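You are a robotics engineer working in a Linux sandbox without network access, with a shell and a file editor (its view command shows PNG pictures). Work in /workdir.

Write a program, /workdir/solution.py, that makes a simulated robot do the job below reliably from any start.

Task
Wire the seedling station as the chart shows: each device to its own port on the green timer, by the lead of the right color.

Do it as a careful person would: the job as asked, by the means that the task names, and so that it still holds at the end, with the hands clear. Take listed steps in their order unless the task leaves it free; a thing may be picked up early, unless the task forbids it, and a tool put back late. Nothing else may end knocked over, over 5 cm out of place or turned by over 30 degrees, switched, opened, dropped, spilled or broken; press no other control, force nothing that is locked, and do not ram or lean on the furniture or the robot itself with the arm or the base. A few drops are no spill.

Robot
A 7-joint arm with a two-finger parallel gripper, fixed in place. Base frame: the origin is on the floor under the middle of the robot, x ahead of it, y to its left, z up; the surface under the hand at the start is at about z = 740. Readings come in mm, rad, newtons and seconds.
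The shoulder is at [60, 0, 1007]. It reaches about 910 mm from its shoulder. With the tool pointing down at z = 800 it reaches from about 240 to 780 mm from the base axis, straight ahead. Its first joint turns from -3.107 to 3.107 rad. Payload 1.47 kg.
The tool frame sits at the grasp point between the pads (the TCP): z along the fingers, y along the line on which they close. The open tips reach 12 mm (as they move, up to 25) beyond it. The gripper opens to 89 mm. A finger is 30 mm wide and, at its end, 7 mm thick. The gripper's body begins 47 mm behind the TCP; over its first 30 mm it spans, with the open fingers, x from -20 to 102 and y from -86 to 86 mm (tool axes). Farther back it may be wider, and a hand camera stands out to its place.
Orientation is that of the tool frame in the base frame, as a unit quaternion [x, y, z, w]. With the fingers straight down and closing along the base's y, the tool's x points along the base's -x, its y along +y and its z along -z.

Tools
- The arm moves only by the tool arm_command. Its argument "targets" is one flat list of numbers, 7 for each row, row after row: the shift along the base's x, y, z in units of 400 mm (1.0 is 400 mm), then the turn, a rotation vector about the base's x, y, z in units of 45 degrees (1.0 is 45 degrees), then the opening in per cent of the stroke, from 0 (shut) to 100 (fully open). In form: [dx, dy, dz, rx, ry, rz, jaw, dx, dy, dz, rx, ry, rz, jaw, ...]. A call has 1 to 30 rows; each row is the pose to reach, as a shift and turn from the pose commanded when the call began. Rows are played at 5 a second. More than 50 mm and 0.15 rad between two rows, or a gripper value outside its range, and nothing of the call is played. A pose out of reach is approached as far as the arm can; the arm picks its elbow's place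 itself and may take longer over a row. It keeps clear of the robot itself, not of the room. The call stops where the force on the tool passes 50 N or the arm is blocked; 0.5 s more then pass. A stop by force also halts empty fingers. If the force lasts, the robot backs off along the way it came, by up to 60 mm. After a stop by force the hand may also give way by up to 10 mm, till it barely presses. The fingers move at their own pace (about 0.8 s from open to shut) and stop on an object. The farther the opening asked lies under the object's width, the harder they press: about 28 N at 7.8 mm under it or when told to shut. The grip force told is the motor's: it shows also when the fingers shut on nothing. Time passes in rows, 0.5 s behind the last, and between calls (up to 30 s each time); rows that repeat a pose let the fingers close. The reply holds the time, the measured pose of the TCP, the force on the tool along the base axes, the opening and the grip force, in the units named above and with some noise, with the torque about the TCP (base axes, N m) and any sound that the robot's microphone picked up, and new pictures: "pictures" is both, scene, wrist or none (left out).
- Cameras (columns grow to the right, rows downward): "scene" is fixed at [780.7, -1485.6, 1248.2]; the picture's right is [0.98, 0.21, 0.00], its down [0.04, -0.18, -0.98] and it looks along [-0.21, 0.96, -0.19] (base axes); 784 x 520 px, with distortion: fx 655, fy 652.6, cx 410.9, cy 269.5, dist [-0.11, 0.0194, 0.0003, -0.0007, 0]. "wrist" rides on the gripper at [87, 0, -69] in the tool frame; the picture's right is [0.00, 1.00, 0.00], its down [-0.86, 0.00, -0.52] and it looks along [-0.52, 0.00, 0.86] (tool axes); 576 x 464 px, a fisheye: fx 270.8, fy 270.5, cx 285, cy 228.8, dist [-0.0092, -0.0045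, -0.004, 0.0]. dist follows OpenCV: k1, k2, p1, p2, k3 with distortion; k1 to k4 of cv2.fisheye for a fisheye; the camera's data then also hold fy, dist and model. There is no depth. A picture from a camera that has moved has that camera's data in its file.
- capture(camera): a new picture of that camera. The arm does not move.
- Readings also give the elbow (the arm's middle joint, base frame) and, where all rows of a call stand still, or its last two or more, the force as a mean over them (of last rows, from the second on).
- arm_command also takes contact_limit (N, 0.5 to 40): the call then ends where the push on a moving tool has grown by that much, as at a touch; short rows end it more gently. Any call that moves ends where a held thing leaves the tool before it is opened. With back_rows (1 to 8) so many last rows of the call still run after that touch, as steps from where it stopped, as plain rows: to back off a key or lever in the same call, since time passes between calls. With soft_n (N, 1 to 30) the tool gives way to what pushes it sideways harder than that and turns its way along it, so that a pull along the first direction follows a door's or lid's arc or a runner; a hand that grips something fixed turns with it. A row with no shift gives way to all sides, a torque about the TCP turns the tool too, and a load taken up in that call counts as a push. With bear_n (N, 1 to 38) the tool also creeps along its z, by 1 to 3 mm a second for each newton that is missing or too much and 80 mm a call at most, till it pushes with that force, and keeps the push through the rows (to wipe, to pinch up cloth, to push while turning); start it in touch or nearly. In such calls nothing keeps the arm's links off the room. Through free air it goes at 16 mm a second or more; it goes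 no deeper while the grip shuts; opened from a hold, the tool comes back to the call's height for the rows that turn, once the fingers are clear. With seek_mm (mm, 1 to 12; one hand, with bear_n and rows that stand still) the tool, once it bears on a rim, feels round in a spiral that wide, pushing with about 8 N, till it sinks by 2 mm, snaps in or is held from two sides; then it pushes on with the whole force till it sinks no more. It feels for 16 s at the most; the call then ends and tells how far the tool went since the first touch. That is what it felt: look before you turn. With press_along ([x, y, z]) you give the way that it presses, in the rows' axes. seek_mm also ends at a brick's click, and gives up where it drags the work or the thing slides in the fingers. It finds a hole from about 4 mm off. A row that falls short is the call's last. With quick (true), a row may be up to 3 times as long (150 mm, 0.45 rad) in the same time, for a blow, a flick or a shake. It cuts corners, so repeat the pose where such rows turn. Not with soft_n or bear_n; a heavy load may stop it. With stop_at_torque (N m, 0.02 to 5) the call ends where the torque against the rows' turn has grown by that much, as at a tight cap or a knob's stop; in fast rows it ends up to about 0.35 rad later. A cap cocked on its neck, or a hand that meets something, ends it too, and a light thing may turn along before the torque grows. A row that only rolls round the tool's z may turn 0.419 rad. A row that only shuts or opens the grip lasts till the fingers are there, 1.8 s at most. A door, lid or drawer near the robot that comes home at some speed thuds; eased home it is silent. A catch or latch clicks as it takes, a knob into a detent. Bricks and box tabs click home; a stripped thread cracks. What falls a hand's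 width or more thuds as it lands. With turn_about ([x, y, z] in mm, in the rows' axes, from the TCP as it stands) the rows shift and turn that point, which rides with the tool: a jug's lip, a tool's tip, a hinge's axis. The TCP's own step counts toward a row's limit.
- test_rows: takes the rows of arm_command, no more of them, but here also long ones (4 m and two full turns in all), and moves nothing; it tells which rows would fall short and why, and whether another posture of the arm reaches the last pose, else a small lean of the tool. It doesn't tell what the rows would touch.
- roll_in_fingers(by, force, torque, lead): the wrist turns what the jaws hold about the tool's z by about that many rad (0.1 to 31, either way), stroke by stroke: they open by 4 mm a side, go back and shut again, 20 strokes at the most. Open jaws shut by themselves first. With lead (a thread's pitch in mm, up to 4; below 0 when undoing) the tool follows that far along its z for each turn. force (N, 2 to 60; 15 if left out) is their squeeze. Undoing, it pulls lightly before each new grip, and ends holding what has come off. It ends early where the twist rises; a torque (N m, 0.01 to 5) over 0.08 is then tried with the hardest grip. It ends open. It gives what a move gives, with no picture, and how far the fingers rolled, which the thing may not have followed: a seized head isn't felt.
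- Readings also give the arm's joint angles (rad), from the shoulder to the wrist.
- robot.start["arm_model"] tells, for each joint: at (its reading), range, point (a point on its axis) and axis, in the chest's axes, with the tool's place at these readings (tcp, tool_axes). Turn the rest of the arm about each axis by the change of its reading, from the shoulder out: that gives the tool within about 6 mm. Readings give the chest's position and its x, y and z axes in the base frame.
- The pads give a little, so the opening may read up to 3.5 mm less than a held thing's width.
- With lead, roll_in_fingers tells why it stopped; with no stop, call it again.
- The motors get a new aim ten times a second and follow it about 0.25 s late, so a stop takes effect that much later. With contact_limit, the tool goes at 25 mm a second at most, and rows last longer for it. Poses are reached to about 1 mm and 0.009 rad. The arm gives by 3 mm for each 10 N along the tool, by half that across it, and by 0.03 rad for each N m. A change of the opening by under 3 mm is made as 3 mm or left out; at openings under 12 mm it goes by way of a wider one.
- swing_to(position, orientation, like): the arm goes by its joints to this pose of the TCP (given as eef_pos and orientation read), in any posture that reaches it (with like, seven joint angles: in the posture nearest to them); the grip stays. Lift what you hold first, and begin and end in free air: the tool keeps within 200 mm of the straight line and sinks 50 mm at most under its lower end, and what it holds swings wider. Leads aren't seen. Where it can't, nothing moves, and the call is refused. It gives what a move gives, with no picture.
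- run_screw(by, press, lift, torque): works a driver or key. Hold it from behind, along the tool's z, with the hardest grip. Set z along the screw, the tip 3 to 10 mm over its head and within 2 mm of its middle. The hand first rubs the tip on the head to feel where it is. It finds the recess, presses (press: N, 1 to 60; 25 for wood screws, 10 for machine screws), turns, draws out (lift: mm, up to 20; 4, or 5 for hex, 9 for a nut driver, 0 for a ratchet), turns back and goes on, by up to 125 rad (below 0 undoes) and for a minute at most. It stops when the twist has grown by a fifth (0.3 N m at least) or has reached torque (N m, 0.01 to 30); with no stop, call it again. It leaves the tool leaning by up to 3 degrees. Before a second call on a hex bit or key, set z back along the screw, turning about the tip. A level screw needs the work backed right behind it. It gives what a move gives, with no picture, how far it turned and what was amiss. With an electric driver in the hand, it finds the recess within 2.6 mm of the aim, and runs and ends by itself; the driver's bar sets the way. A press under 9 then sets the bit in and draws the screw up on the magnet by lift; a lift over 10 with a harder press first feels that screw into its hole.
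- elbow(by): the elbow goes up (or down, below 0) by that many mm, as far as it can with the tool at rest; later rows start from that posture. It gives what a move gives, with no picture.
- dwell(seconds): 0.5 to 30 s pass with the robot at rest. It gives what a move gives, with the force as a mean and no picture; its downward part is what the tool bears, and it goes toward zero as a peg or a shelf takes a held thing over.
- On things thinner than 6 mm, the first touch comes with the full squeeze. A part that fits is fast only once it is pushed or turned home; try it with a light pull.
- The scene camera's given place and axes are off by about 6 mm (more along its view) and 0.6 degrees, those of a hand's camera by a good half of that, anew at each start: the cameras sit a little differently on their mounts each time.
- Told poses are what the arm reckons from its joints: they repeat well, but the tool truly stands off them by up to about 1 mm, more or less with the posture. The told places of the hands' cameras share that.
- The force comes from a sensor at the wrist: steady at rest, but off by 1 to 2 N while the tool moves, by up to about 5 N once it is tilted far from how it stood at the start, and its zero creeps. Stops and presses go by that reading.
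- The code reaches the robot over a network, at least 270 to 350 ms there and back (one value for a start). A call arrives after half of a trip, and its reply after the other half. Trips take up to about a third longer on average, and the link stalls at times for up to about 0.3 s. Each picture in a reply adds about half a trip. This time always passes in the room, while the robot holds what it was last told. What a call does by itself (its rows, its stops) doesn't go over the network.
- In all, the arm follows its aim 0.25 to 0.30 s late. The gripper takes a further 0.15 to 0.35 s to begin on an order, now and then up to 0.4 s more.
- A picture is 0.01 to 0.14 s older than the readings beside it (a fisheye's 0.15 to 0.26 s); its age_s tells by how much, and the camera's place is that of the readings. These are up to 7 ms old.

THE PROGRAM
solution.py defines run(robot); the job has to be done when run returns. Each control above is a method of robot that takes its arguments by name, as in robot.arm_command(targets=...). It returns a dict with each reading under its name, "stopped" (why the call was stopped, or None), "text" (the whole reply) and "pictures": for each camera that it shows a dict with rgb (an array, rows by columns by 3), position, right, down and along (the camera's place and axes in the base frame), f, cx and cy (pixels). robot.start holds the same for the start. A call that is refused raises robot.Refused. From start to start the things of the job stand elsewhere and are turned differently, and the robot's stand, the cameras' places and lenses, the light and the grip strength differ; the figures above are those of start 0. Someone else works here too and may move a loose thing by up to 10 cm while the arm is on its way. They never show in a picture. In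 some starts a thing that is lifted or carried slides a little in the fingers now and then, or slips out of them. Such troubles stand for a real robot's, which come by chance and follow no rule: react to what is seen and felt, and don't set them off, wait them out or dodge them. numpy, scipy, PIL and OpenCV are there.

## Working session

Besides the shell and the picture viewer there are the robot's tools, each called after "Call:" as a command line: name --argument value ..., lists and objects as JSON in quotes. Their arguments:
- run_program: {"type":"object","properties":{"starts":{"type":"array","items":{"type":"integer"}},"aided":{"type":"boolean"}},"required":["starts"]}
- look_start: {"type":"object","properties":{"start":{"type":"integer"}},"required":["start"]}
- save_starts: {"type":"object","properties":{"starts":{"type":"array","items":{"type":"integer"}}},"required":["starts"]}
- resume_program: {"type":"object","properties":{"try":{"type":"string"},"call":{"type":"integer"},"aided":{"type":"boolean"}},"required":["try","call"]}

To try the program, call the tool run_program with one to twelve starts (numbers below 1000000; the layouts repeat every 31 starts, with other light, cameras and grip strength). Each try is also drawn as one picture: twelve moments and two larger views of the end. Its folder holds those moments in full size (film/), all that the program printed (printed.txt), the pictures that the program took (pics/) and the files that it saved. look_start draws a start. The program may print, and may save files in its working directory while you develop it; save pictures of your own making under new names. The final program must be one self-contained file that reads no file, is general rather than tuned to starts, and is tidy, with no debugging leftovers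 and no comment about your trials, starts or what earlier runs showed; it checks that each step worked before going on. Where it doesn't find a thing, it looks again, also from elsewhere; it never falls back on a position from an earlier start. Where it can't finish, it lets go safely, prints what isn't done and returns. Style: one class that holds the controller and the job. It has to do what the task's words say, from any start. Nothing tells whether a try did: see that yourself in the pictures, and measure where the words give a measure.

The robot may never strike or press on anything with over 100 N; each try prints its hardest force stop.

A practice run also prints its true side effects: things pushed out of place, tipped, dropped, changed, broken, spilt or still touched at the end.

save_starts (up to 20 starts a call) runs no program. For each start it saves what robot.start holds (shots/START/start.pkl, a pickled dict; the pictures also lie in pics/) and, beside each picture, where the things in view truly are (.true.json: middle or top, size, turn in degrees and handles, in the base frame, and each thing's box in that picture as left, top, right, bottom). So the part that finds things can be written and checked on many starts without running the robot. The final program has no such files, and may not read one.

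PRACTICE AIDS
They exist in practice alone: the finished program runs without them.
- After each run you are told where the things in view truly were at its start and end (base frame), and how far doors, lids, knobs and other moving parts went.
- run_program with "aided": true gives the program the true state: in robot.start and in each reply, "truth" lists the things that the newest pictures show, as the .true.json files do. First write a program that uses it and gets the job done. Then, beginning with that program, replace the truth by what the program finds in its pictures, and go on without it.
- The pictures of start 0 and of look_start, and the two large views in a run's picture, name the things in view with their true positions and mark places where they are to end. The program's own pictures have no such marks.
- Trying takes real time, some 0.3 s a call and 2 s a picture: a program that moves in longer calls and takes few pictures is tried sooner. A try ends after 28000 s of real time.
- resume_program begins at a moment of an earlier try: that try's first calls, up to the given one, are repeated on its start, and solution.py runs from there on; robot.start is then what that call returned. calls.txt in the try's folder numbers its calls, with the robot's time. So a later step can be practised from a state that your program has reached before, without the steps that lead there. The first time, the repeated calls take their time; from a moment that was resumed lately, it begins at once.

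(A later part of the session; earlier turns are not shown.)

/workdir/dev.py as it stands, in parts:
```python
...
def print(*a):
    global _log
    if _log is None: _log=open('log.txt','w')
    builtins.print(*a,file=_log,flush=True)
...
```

View /workdir/runs/061_start915/film.png

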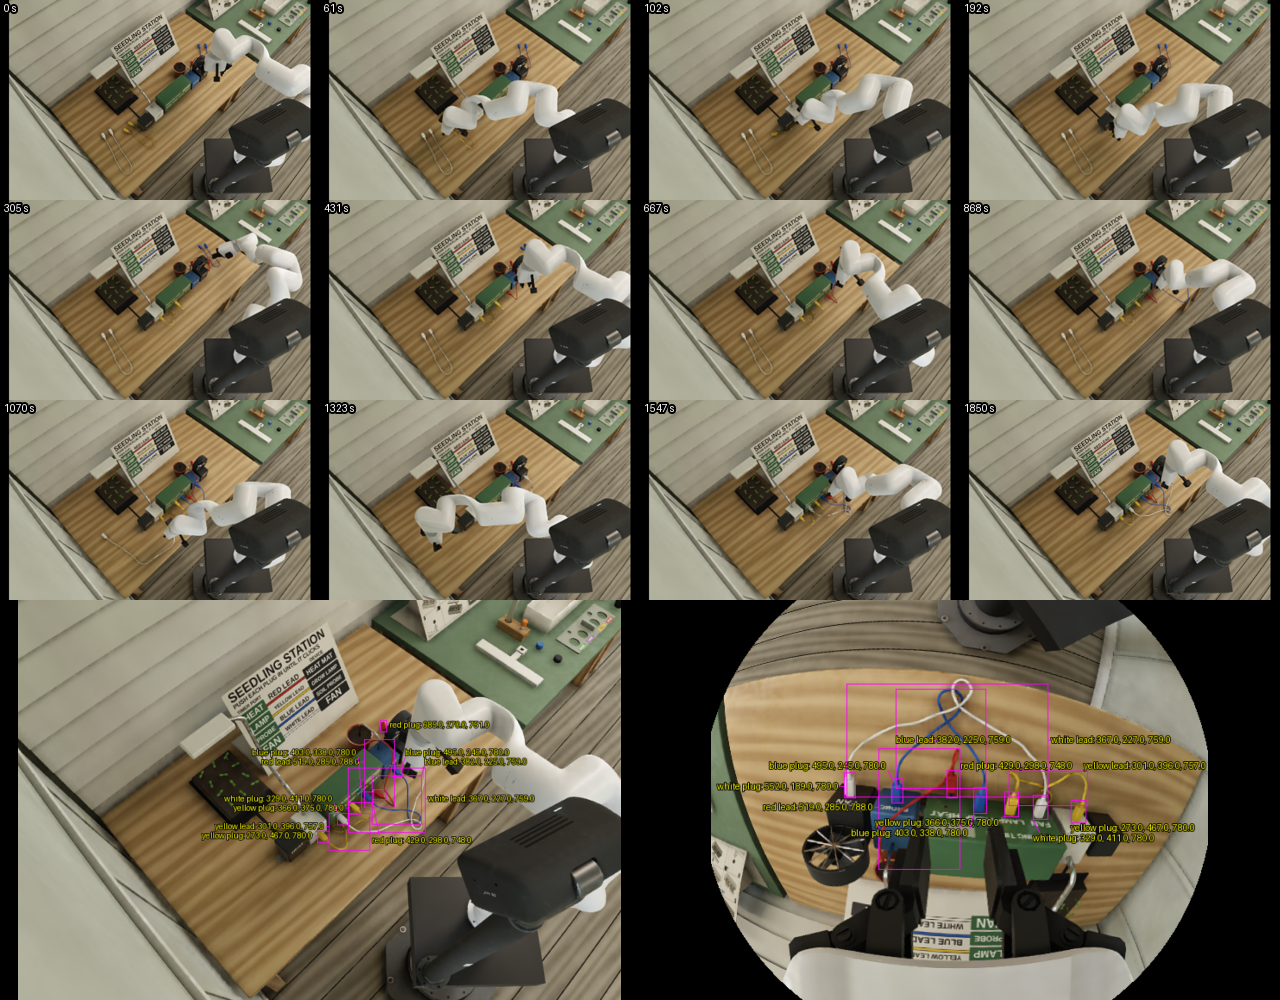

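View /workdir/v/a.jpg

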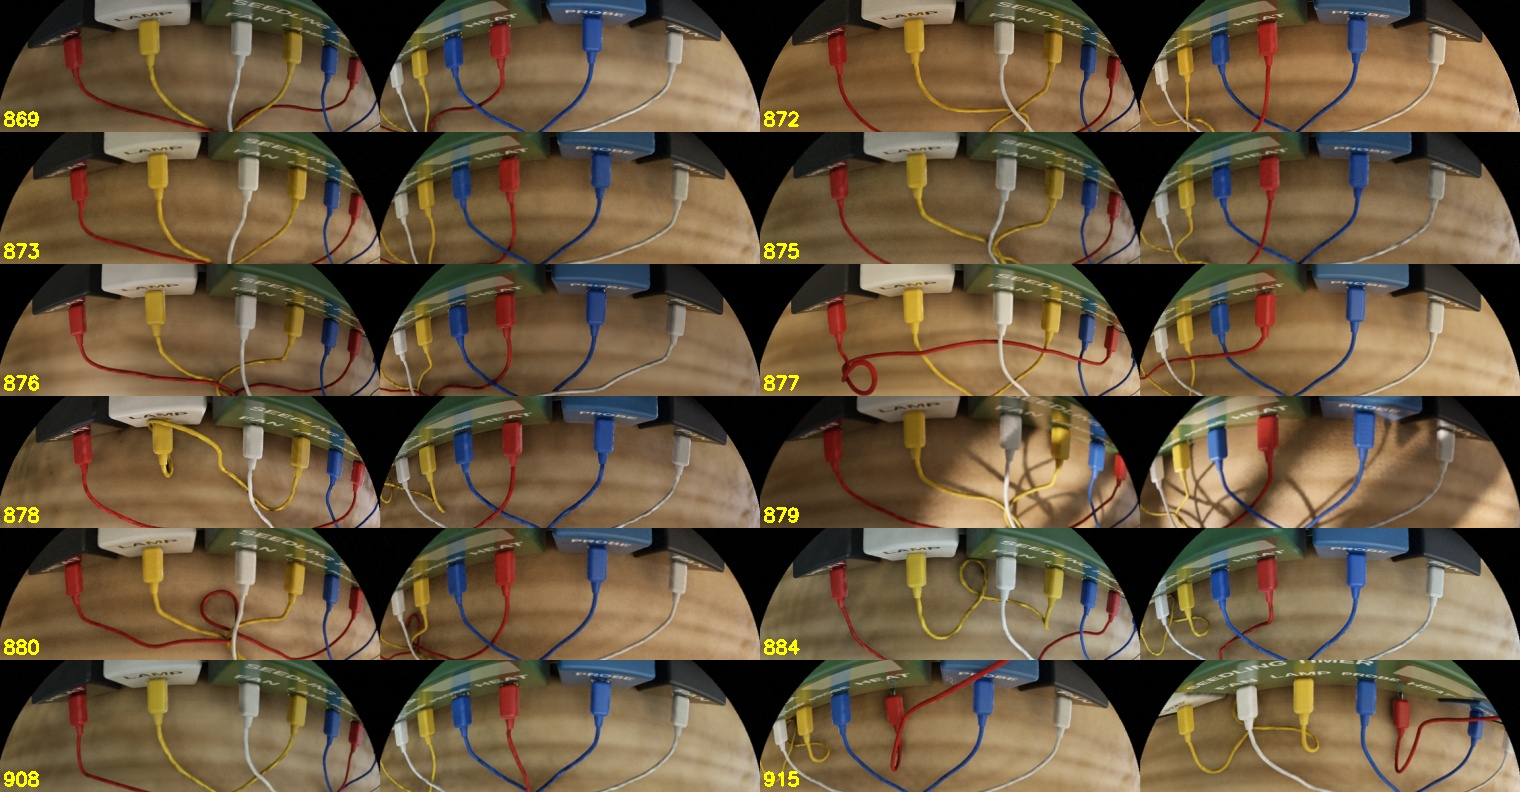

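View /workdir/v/b.jpg

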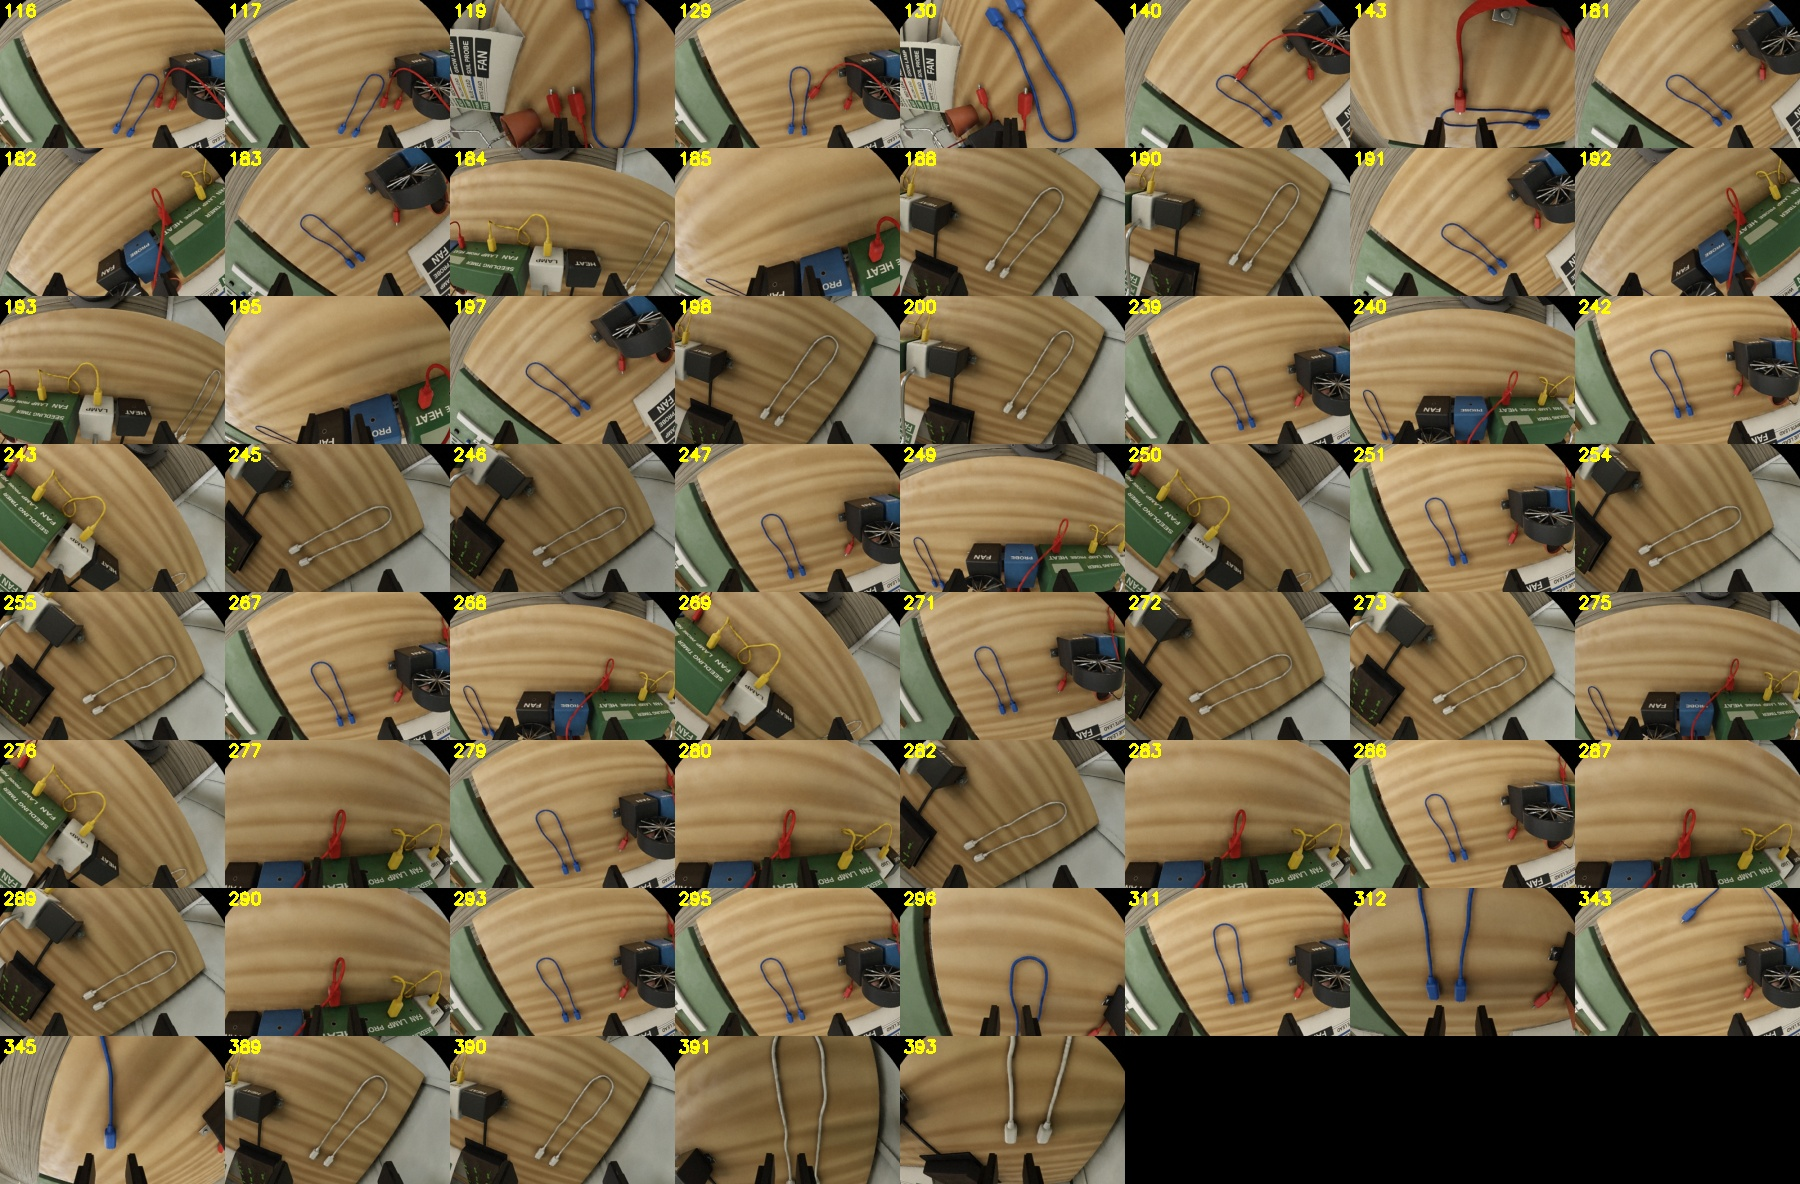

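View /workdir/v/c.jpg

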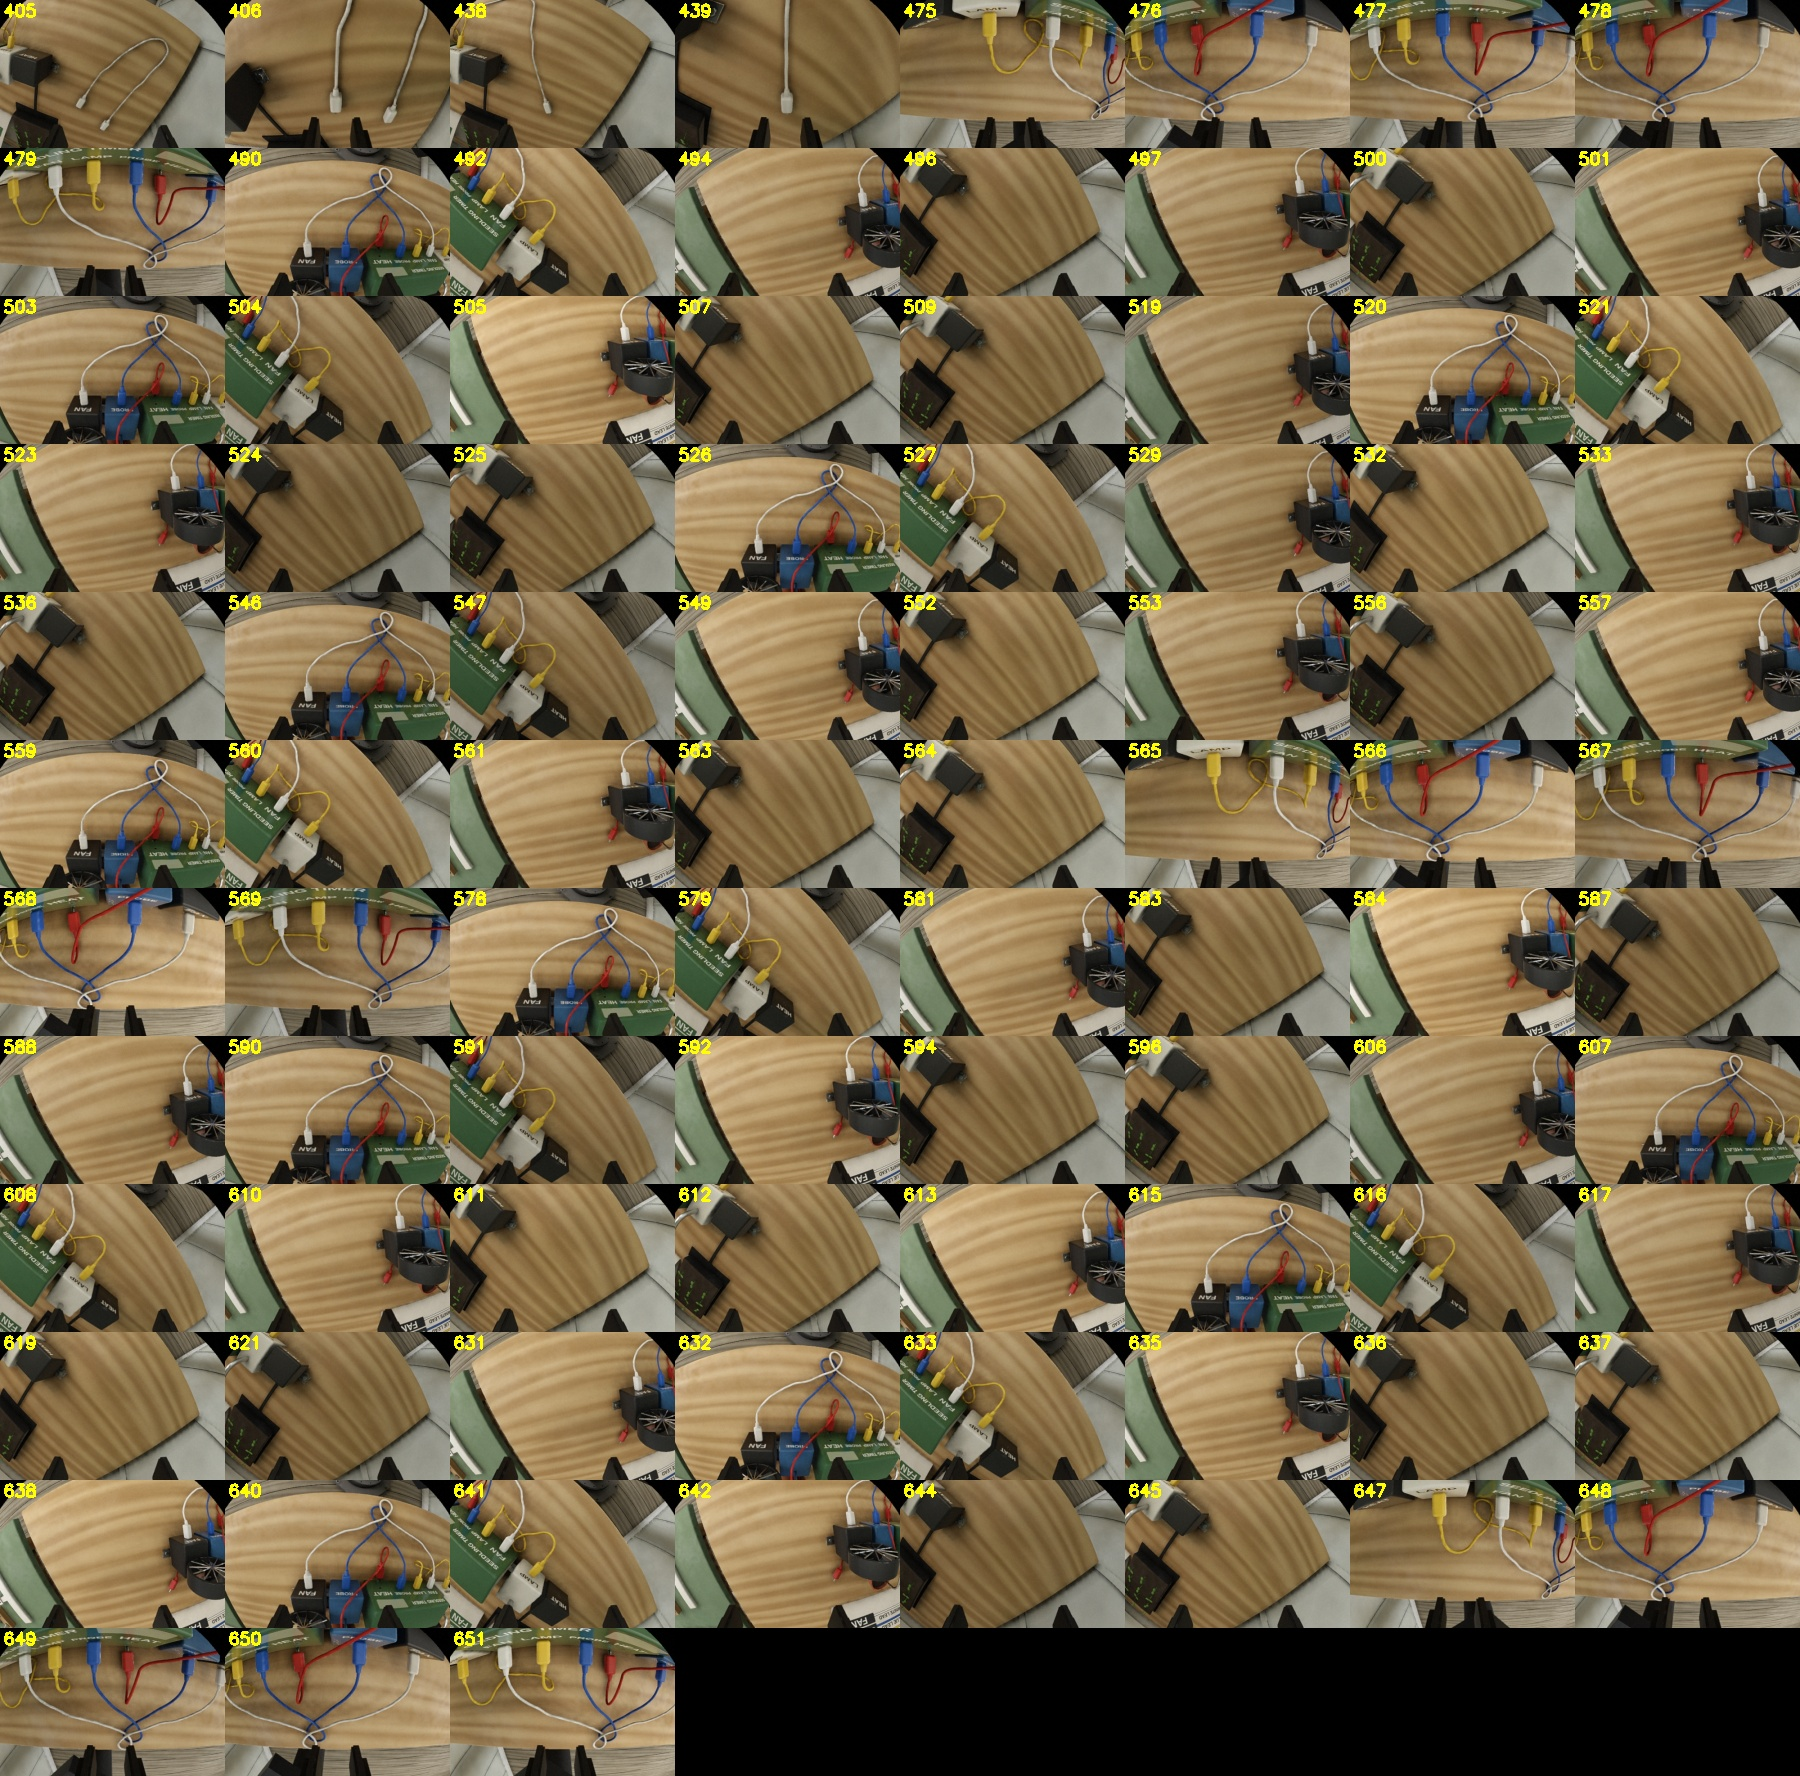

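```bash
cd /workdir && python - <<'E'
import json,cv2,numpy as np
L=[l.split() for l in open('runs/061_start915/calls.txt')]
t=[float(l[1]) for l in L]
print(' '.join(f"{l[0]}@{t[i]:.0f}:{t[i]-t[i-1]:.1f}{'' if l[3]=='arm_command' else '('+l[3][0]+')'}" for i,l in enumerate(L) if 130<=i<=260))
d='runs/061_start915/pics/'
ims=[]
for n in ['143','182','185','240','249','268','277','476','479']:
    im=cv2.imread(d+n+'_wrist.png'); cv2.putText(im,n,(3,22),0,.8,(0,255,255),2); ims.append(im)
cv2.imwrite('v/b.jpg',np.vstack([np.hstack(ims[i:i+3]) for i in range(0,9,3)]),[1,92])
E
ls runs/061_start915/film; ls runs/061_start915/pics | grep -v wrist | head; sed -n '/def plug_gap/,/^$/p' solution.py; grep -n "def plug_gap" -A32 solution.py | tail -22
```

```text
131@399:1.5 132@400:1.4 133@402:1.5 134@403:1.5 135@405:1.6 136@406:1.5 137@408:1.5 138@409:1.4 139@411:1.8 140@413:2.0 141@423:9.9 142@426:3.6 143@431:4.3(s) 144@434:2.9 145@436:2.2 146@439:3.4 147@444:5.1 148@450:5.1 149@454:4.5 150@460:5.9 151@463:3.2 152@465:2.3(e) 153@467:1.7 154@473:5.9 155@476:3.4 156@480:3.9 157@485:4.5 158@488:3.4 159@490:2.2 160@496:6.1 161@498:2.0(e) 162@500:1.6 163@502:2.2(e) 164@509:6.9 165@516:6.7 166@518:1.7 167@520:2.5 168@522:2.3 169@526:3.3 170@531:4.9 171@537:6.5 172@539:1.7 173@540:1.1 174@541:1.2 175@548:7.3 176@550:1.2 177@551:1.2 178@552:1.2 179@553:1.3 180@557:3.6 181@558:1.3(e) 182@559:1.1 183@560:1.2(e) 184@563:2.1 185@564:1.7 186@567:2.3 187@568:1.3 188@569:1.5 189@571:1.5 190@572:1.4 191@574:1.6 192@575:1.5 193@577:1.5 194@579:1.7 195@581:2.5 196@590:8.9 197@594:3.5 198@596:2.9 199@600:3.4 200@603:3.2 201@608:4.9 202@610:2.0(e) 203@612:2.5 204@615:2.4 205@621:5.9 206@623:1.9(e) 207@625:2.5 208@629:3.9 209@634:4.9 210@636:2.1(e) 211@641:5.1 212@644:2.5 213@648:4.7 214@650:1.6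 215@652:2.5 216@654:2.1 217@657:2.2 218@658:1.7 219@667:8.9 220@670:3.2 221@675:4.4(s) 222@678:3.1 223@680:1.9 224@683:3.3 225@688:4.3 226@690:2.3(e) 227@694:4.0 228@700:6.1 229@702:2.6 230@708:5.0 231@712:4.0 232@716:4.2 233@719:3.5 234@722:2.3 235@726:4.2 236@730:4.6 237@732:2.0 238@737:5.1 239@742:5.0 240@744:2.0 241@750:5.6 242@754:4.4 243@756:2.0 244@763:6.4 245@765:2.2(e) 246@768:2.7 247@770:2.1 248@772:2.0(e) 249@773:1.5 250@777:3.4 251@779:2.5 252@782:2.8 253@783:1.1 254@785:2.2 255@787:1.8 256@790:2.7 257@791:1.2(e) 258@794:2.5 259@795:1.9 260@797:1.9 261@808:10.2
00_0s.png
01_61s.png
02_102s.png
03_192s.png
04_305s.png
05_431s.png
06_667s.png
07_868s.png
08_1070s.png
09_1323s.png
10_1547s.png
11_1850s.png
000_scene.json
000_scene.png
    def plug_gap(self, view, name, colour):
        """How far the plug in a socket stands out, seen from above its back end; inf if none of its colour is in."""
        us, vs = np.arange(-7.0, -100, -1), np.arange(-60.0, 61)
        points = self.grid(us, self.SOCKETS[name] + vs, [self.SOCKET_HEIGHT])[:, :, 0]
        mask = self.colour_masks(view, points, np.ones(points.shape[:2], bool))[colour][:, abs(vs) < 15]
        body = np.median(mask[(us < -16) & (us > -28)], axis=0)
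        columns = np.flatnonzero(body > max(0.1, np.sort(body)[-9] / 2))
        if len(columns) < 10:
            return np.inf
        sides = [mask[us <= -28][:, side].mean(1) / body[side].mean() for side in (columns[1:3], columns[-3:-1])]
        return np.minimum.accumulate(np.minimum(np.min(sides, axis=0) / 0.8, 1)).sum() - 4

624-
625-    def outline(self, eye, plug, points):
626-        """How far points of the table's map lie outside a plug (u, v, yaw) as the eye sees it."""
627-        along = self.heading(plug[2])
628-        axes = np.array([along, [-along[1], along[0]]])
629-        local, local_eye = (points - plug[:2]) @ axes.T, axes @ (eye[:2] - plug[:2])
630-        distance = np.inf
631-        for back, front, half, heights in self.PLUG_SHAPE:
632-            for height in heights:
633-                share = (height - self.CORD_RADIUS) / (eye[2] - self.CORD_RADIUS)
634-                x, y = np.moveaxis(local + share * (local_eye - local), -1, 0)
635-                distance = np.minimum(distance, np.maximum(np.maximum(back - x, x - front), abs(y) - half))
636-        return distance
637-
638-    def on_map(self, layer, points):
639-        """A layer of the table's map at some points."""
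640-        cells = np.moveaxis(points - self.BENCH[::2], -1, 0)
641-        return ndimage.map_coordinates(layer, cells, order=1, output=float)
642-
643-    def tail(self, table, colour, plug):
644-        """How surely a cord leaves the back of a plug: 0 for none, 0.5 where that is hidden."""
645-        along = self.heading(plug[2])
```

View /workdir/v/b.jpg

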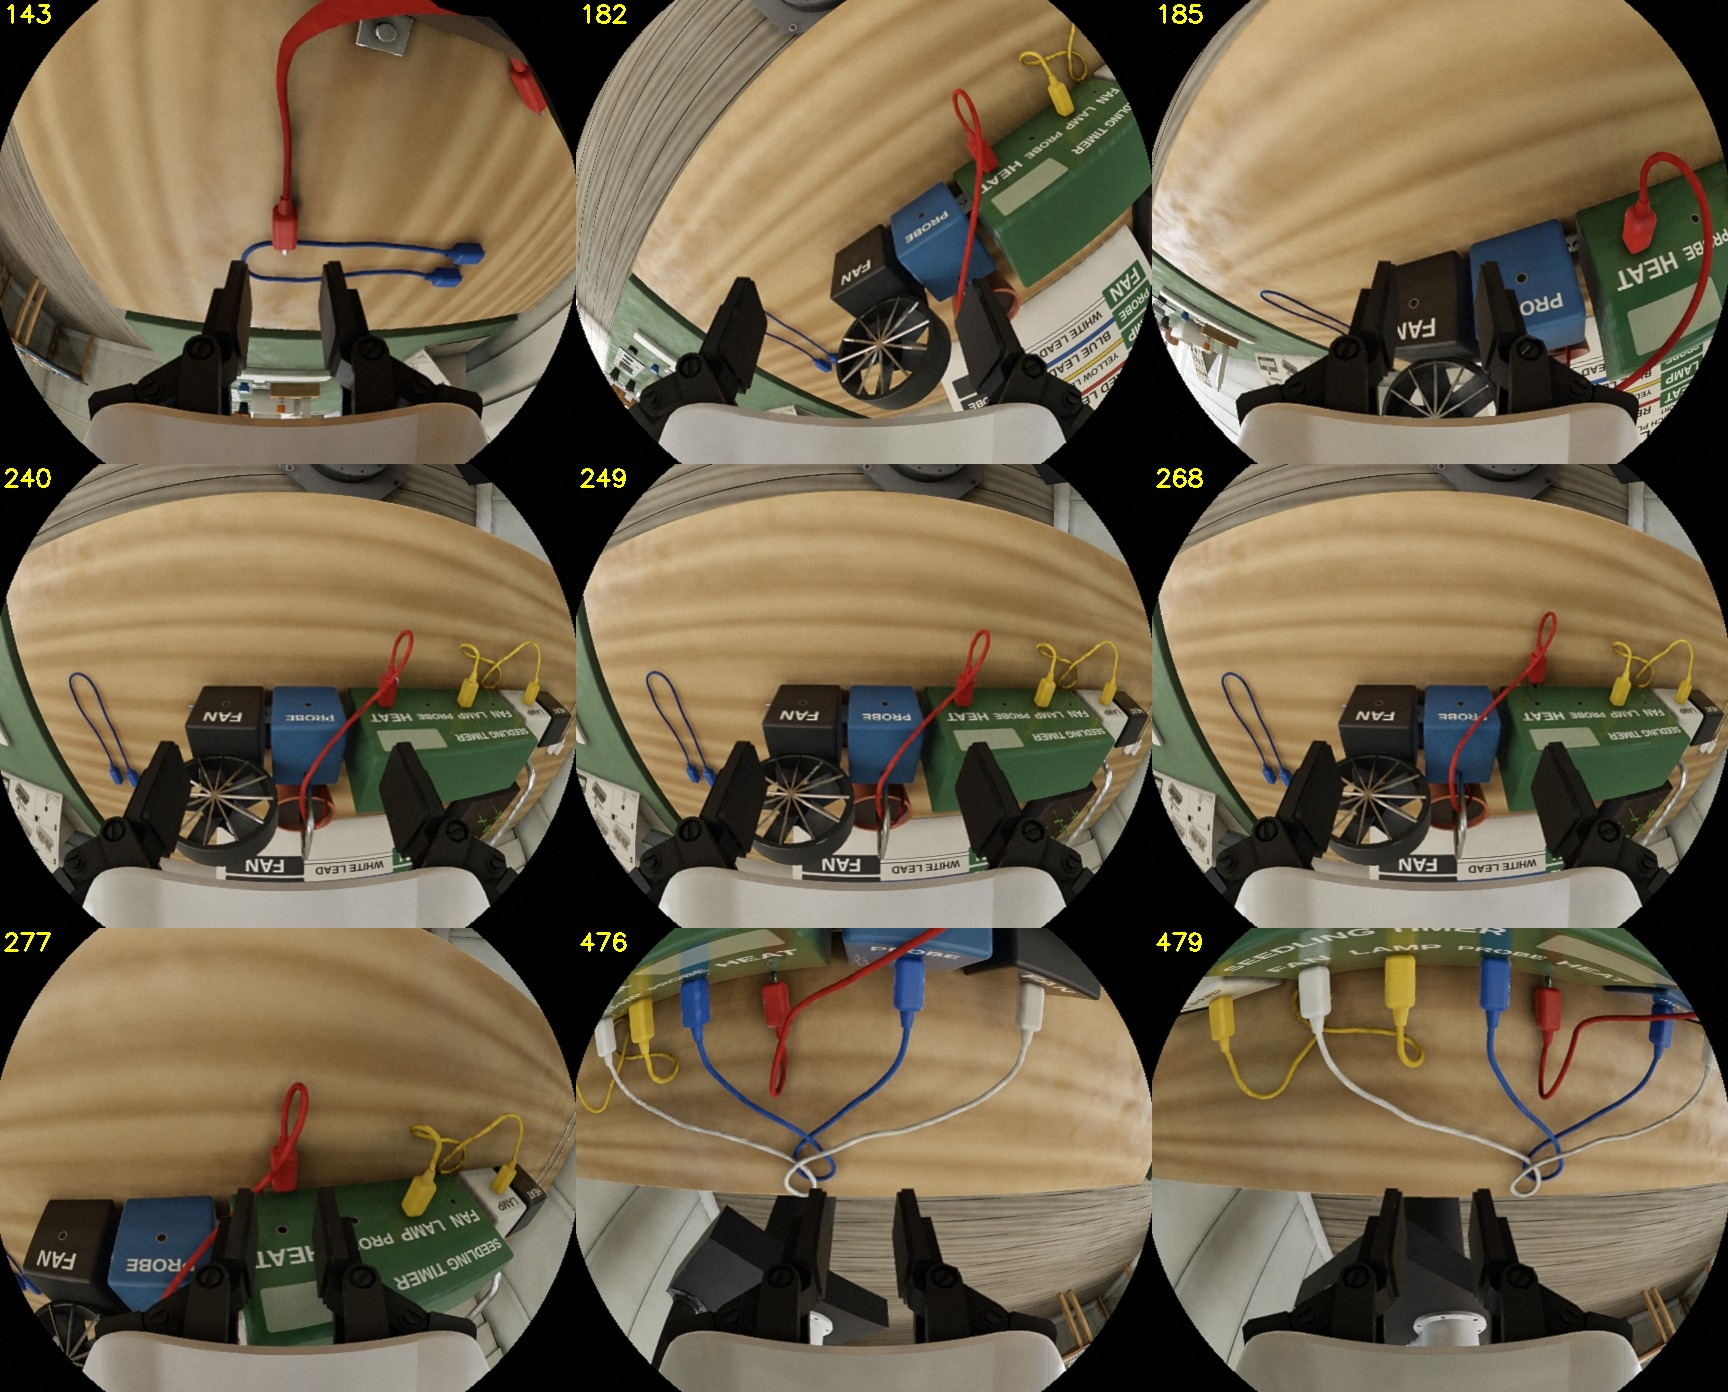

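```bash
cd /workdir && cat > peek.py <<'E'
import numpy as np
def run(robot):
    print(robot.start["text"])
    print(robot.start["stopped"])
E
cp peek.py solution.py
```

```text
(no output)
```

Call:
resume_program --try "061_start915" --call 171

```text
start 915: the program ran to its end; ended at 537 s after 0 calls; force stops 0; side effects: red lead b is still touched; red lead is still touched; picture: runs/062_start915/film.png
truly, at the start (base frame, mm): red lead middle [611.0, 234.0, 820.0]; red plug middle [687.0, 269.0, 748.0], turned -72.0 degrees; yellow lead middle [164.0, 568.0, 743.0]; yellow plug middle [207.0, 671.0, 748.0], turned -28.0 degrees; yellow plug middle [249.0, 648.0, 748.0], turned -28.0 degrees; blue lead middle [726.0, 178.0, 743.0]; blue plug middle [834.0, 214.0, 748.0], turned -84.0 degrees; blue plug middle [839.0, 166.0, 748.0], turned -84.0 degrees; white lead middle [60.0, 697.0, 742.0]; white plug middle [174.0, 800.0, 748.0], turned -57.0 degrees; white plug middle [200.0, 760.0, 748.0], turned -57.0 degrees
truly, at the end (base frame, mm): red lead middle [552.0, 280.0, 895.0]; red plug middle [686.0, 269.0, 748.0], turned -75.0 degrees; red plug middle [476.0, 268.0, 992.0], turned -43.0 degrees; yellow lead middle [301.0, 396.0, 757.0]; yellow plug middle [273.0, 467.0, 780.0], turned -44.0 degrees; yellow plug middle [366.0, 375.0, 780.0], turned -45.0 degrees; blue lead middle [756.0, 93.0, 743.0]; blue plug middle [816.0, 191.0, 748.0], turned -42.0 degrees; blue plug middle [842.0, 164.0, 748.0], turned -47.0 degrees; white lead middle [60.0, 697.0, 742.0]; white plug middle [174.0, 800.0, 748.0], turned -57.0 degrees; white plug middle [200.0, 760.0, 748.0], turned -57.0 degrees; wiring chart middle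 [710.0, 565.0, 873.0], turned -44.0 degrees
t: 537.1
eef_pos: [467.2, 258.2, 1011.0]
orientation: [-0.38, 0.905, 0.076, 0.178]
force: [0.0, -0.4, 0.4]
torque: [0.0, 0.0, 0.17]
opening: 16.7
finger_force: 27.8
joint angles: [0.342, -0.241, 0.178, 2.293, 0.225, 0.721, 2.73]
elbow: [38.1, 1.9, 1304.0]
joints allow a turn about the tool's z of: [0.349, -6.283]
chest position: [0.1, -0.1, 1007.0]
chest axes: [[1.0, 0.0, 0.0], [0.0, 1.0, 0.0], [0.0, 0.0, 1.0]]
stopped in row 7: the force on the tool changed by as much as was asked; the commanded pose now lies on the row's line, as far along as the tool got
stopped in row 7: the force on the tool changed by as much as was asked; the commanded pose now lies on the row's line, as far along as the tool got
```

Call:
resume_program --try "061_start915" --call 217

```text
start 915: the program ran to its end; ended at 657 s after 0 calls; force stops 0; side effects: red lead b is still touched; red lead is still touched; picture: runs/063_start915/film.png
truly, at the start (base frame, mm): red lead middle [611.0, 234.0, 820.0]; red plug middle [687.0, 269.0, 748.0], turned -72.0 degrees; yellow lead middle [164.0, 568.0, 743.0]; yellow plug middle [207.0, 671.0, 748.0], turned -28.0 degrees; yellow plug middle [249.0, 648.0, 748.0], turned -28.0 degrees; blue lead middle [726.0, 178.0, 743.0]; blue plug middle [834.0, 214.0, 748.0], turned -84.0 degrees; blue plug middle [839.0, 166.0, 748.0], turned -84.0 degrees; white lead middle [60.0, 697.0, 742.0]; white plug middle [174.0, 800.0, 748.0], turned -57.0 degrees; white plug middle [200.0, 760.0, 748.0], turned -57.0 degrees
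truly, at the end (base frame, mm): red lead middle [519.0, 284.0, 792.0]; red plug middle [685.0, 270.0, 751.0], turned -76.0 degrees; red plug middle [429.0, 292.0, 779.0], turned -44.0 degrees; yellow lead middle [301.0, 396.0, 757.0]; yellow plug middle [273.0, 467.0, 780.0], turned -44.0 degrees; yellow plug middle [366.0, 375.0, 780.0], turned -45.0 degrees; blue lead middle [756.0, 93.0, 743.0]; blue plug middle [816.0, 191.0, 748.0], turned -42.0 degrees; blue plug middle [842.0, 164.0, 748.0], turned -47.0 degrees; white lead middle [60.0, 697.0, 742.0]; white plug middle [174.0, 800.0, 748.0], turned -57.0 degrees; white plug middle [200.0, 760.0, 748.0], turned -57.0 degrees; wiring chart middle [710.0, 565.0, 873.0], turned -44.0 degrees
t: 656.7
eef_pos: [421.6, 283.2, 799.0]
orientation: [-0.385, 0.913, 0.053, 0.12]
force: [0.6, -0.2, 0.6]
torque: [-0.01, 0.09, 0.23]
opening: 16.1
finger_force: 27.8
joint angles: [1.758, 0.344, -1.019, 2.443, 0.908, 0.375, 2.316]
elbow: [81.1, 130.9, 1274.0]
joints allow a turn about the tool's z of: [0.873, -5.934]
chest position: [0.1, -0.1, 1007.0]
chest axes: [[1.0, 0.0, 0.0], [0.0, 1.0, 0.0], [0.0, 0.0, 1.0]]
heard: pop
stopped in row 8: the held thing left the tool; the commanded pose is now the measured one
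stopped in row 8: the held thing left the tool; the commanded pose is now the measured one
```

```bash
cd /workdir && cp solution_v15.py solution.py && ls -d runs/06[2-9]*
```

```text
runs/062_start915
runs/063_start915
```

View /workdir/runs/062_start915/film.png

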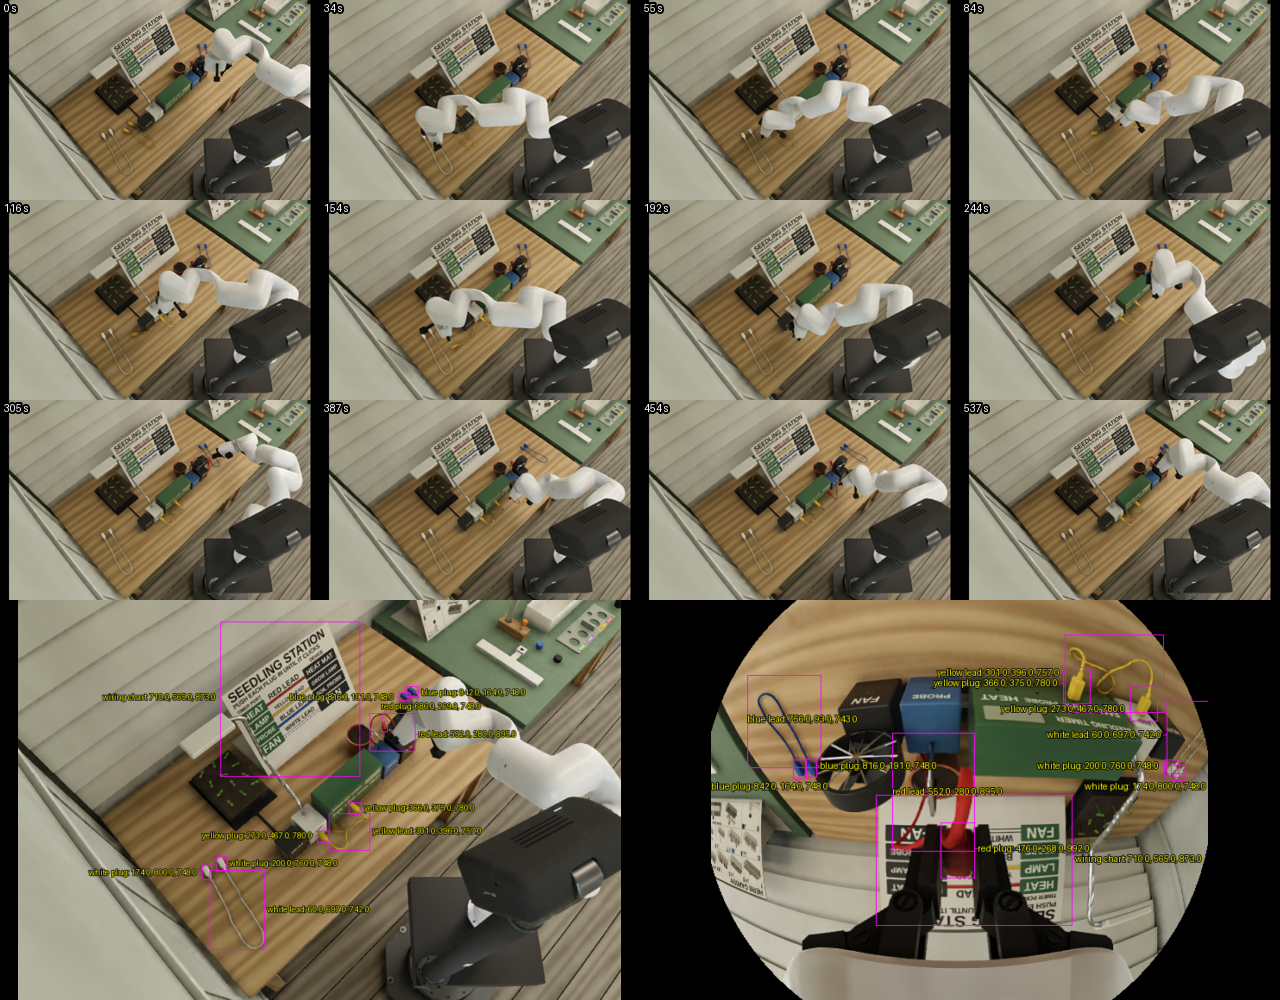

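```bash
cd /workdir && ls runs/062_start915/film; grep -l ">> hoist" runs/*/log.txt | wc -l; for f in $(grep -l ">> hoist" runs/*/log.txt); do awk -v f=$f '/>> hoist/{h=1;n=0;s=""} h&&/^  #/&&/arm_/{n++; if($0~/stopped in row/){ s=s" stop@"n":"($0~/left the tool/?"left":($0~/changed by/?"touch":"other"))}} /<< hoist/{h=0; if(s!="")print f,n,s; c++} END{}' $f; done | head -40; cat runs/*/log.txt | grep -c ">> hoist"
```

```text
00_0s.png
01_34s.png
02_55s.png
03_84s.png
04_116s.png
05_154s.png
06_192s.png
07_244s.png
08_305s.png
09_387s.png
10_454s.png
11_537s.png
26
runs/022_start38/log.txt 40  stop@29:touch
runs/023_start47/log.txt 80  stop@12:left stop@25:touch stop@39:touch stop@52:touch stop@67:touch
runs/024_start38/log.txt 40  stop@29:touch
runs/024_start38/log.txt 44  stop@29:touch
runs/024_start47/log.txt 42  stop@29:touch
runs/024_start47/log.txt 43  stop@30:touch
runs/024_start47/log.txt 34  stop@8:touch stop@21:touch
runs/024_start69/log.txt 39  stop@29:touch
runs/024_start69/log.txt 44  stop@30:touch
runs/024_start78/log.txt 52  stop@29:touch stop@38:touch
runs/025_start109/log.txt 5  stop@4:touch
runs/025_start47/log.txt 14  stop@6:left
runs/029_start295/log.txt 14  stop@2:left
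runs/029_start388/log.txt 4  stop@3:touch
runs/039_start529/log.txt 5  stop@4:touch
35
```

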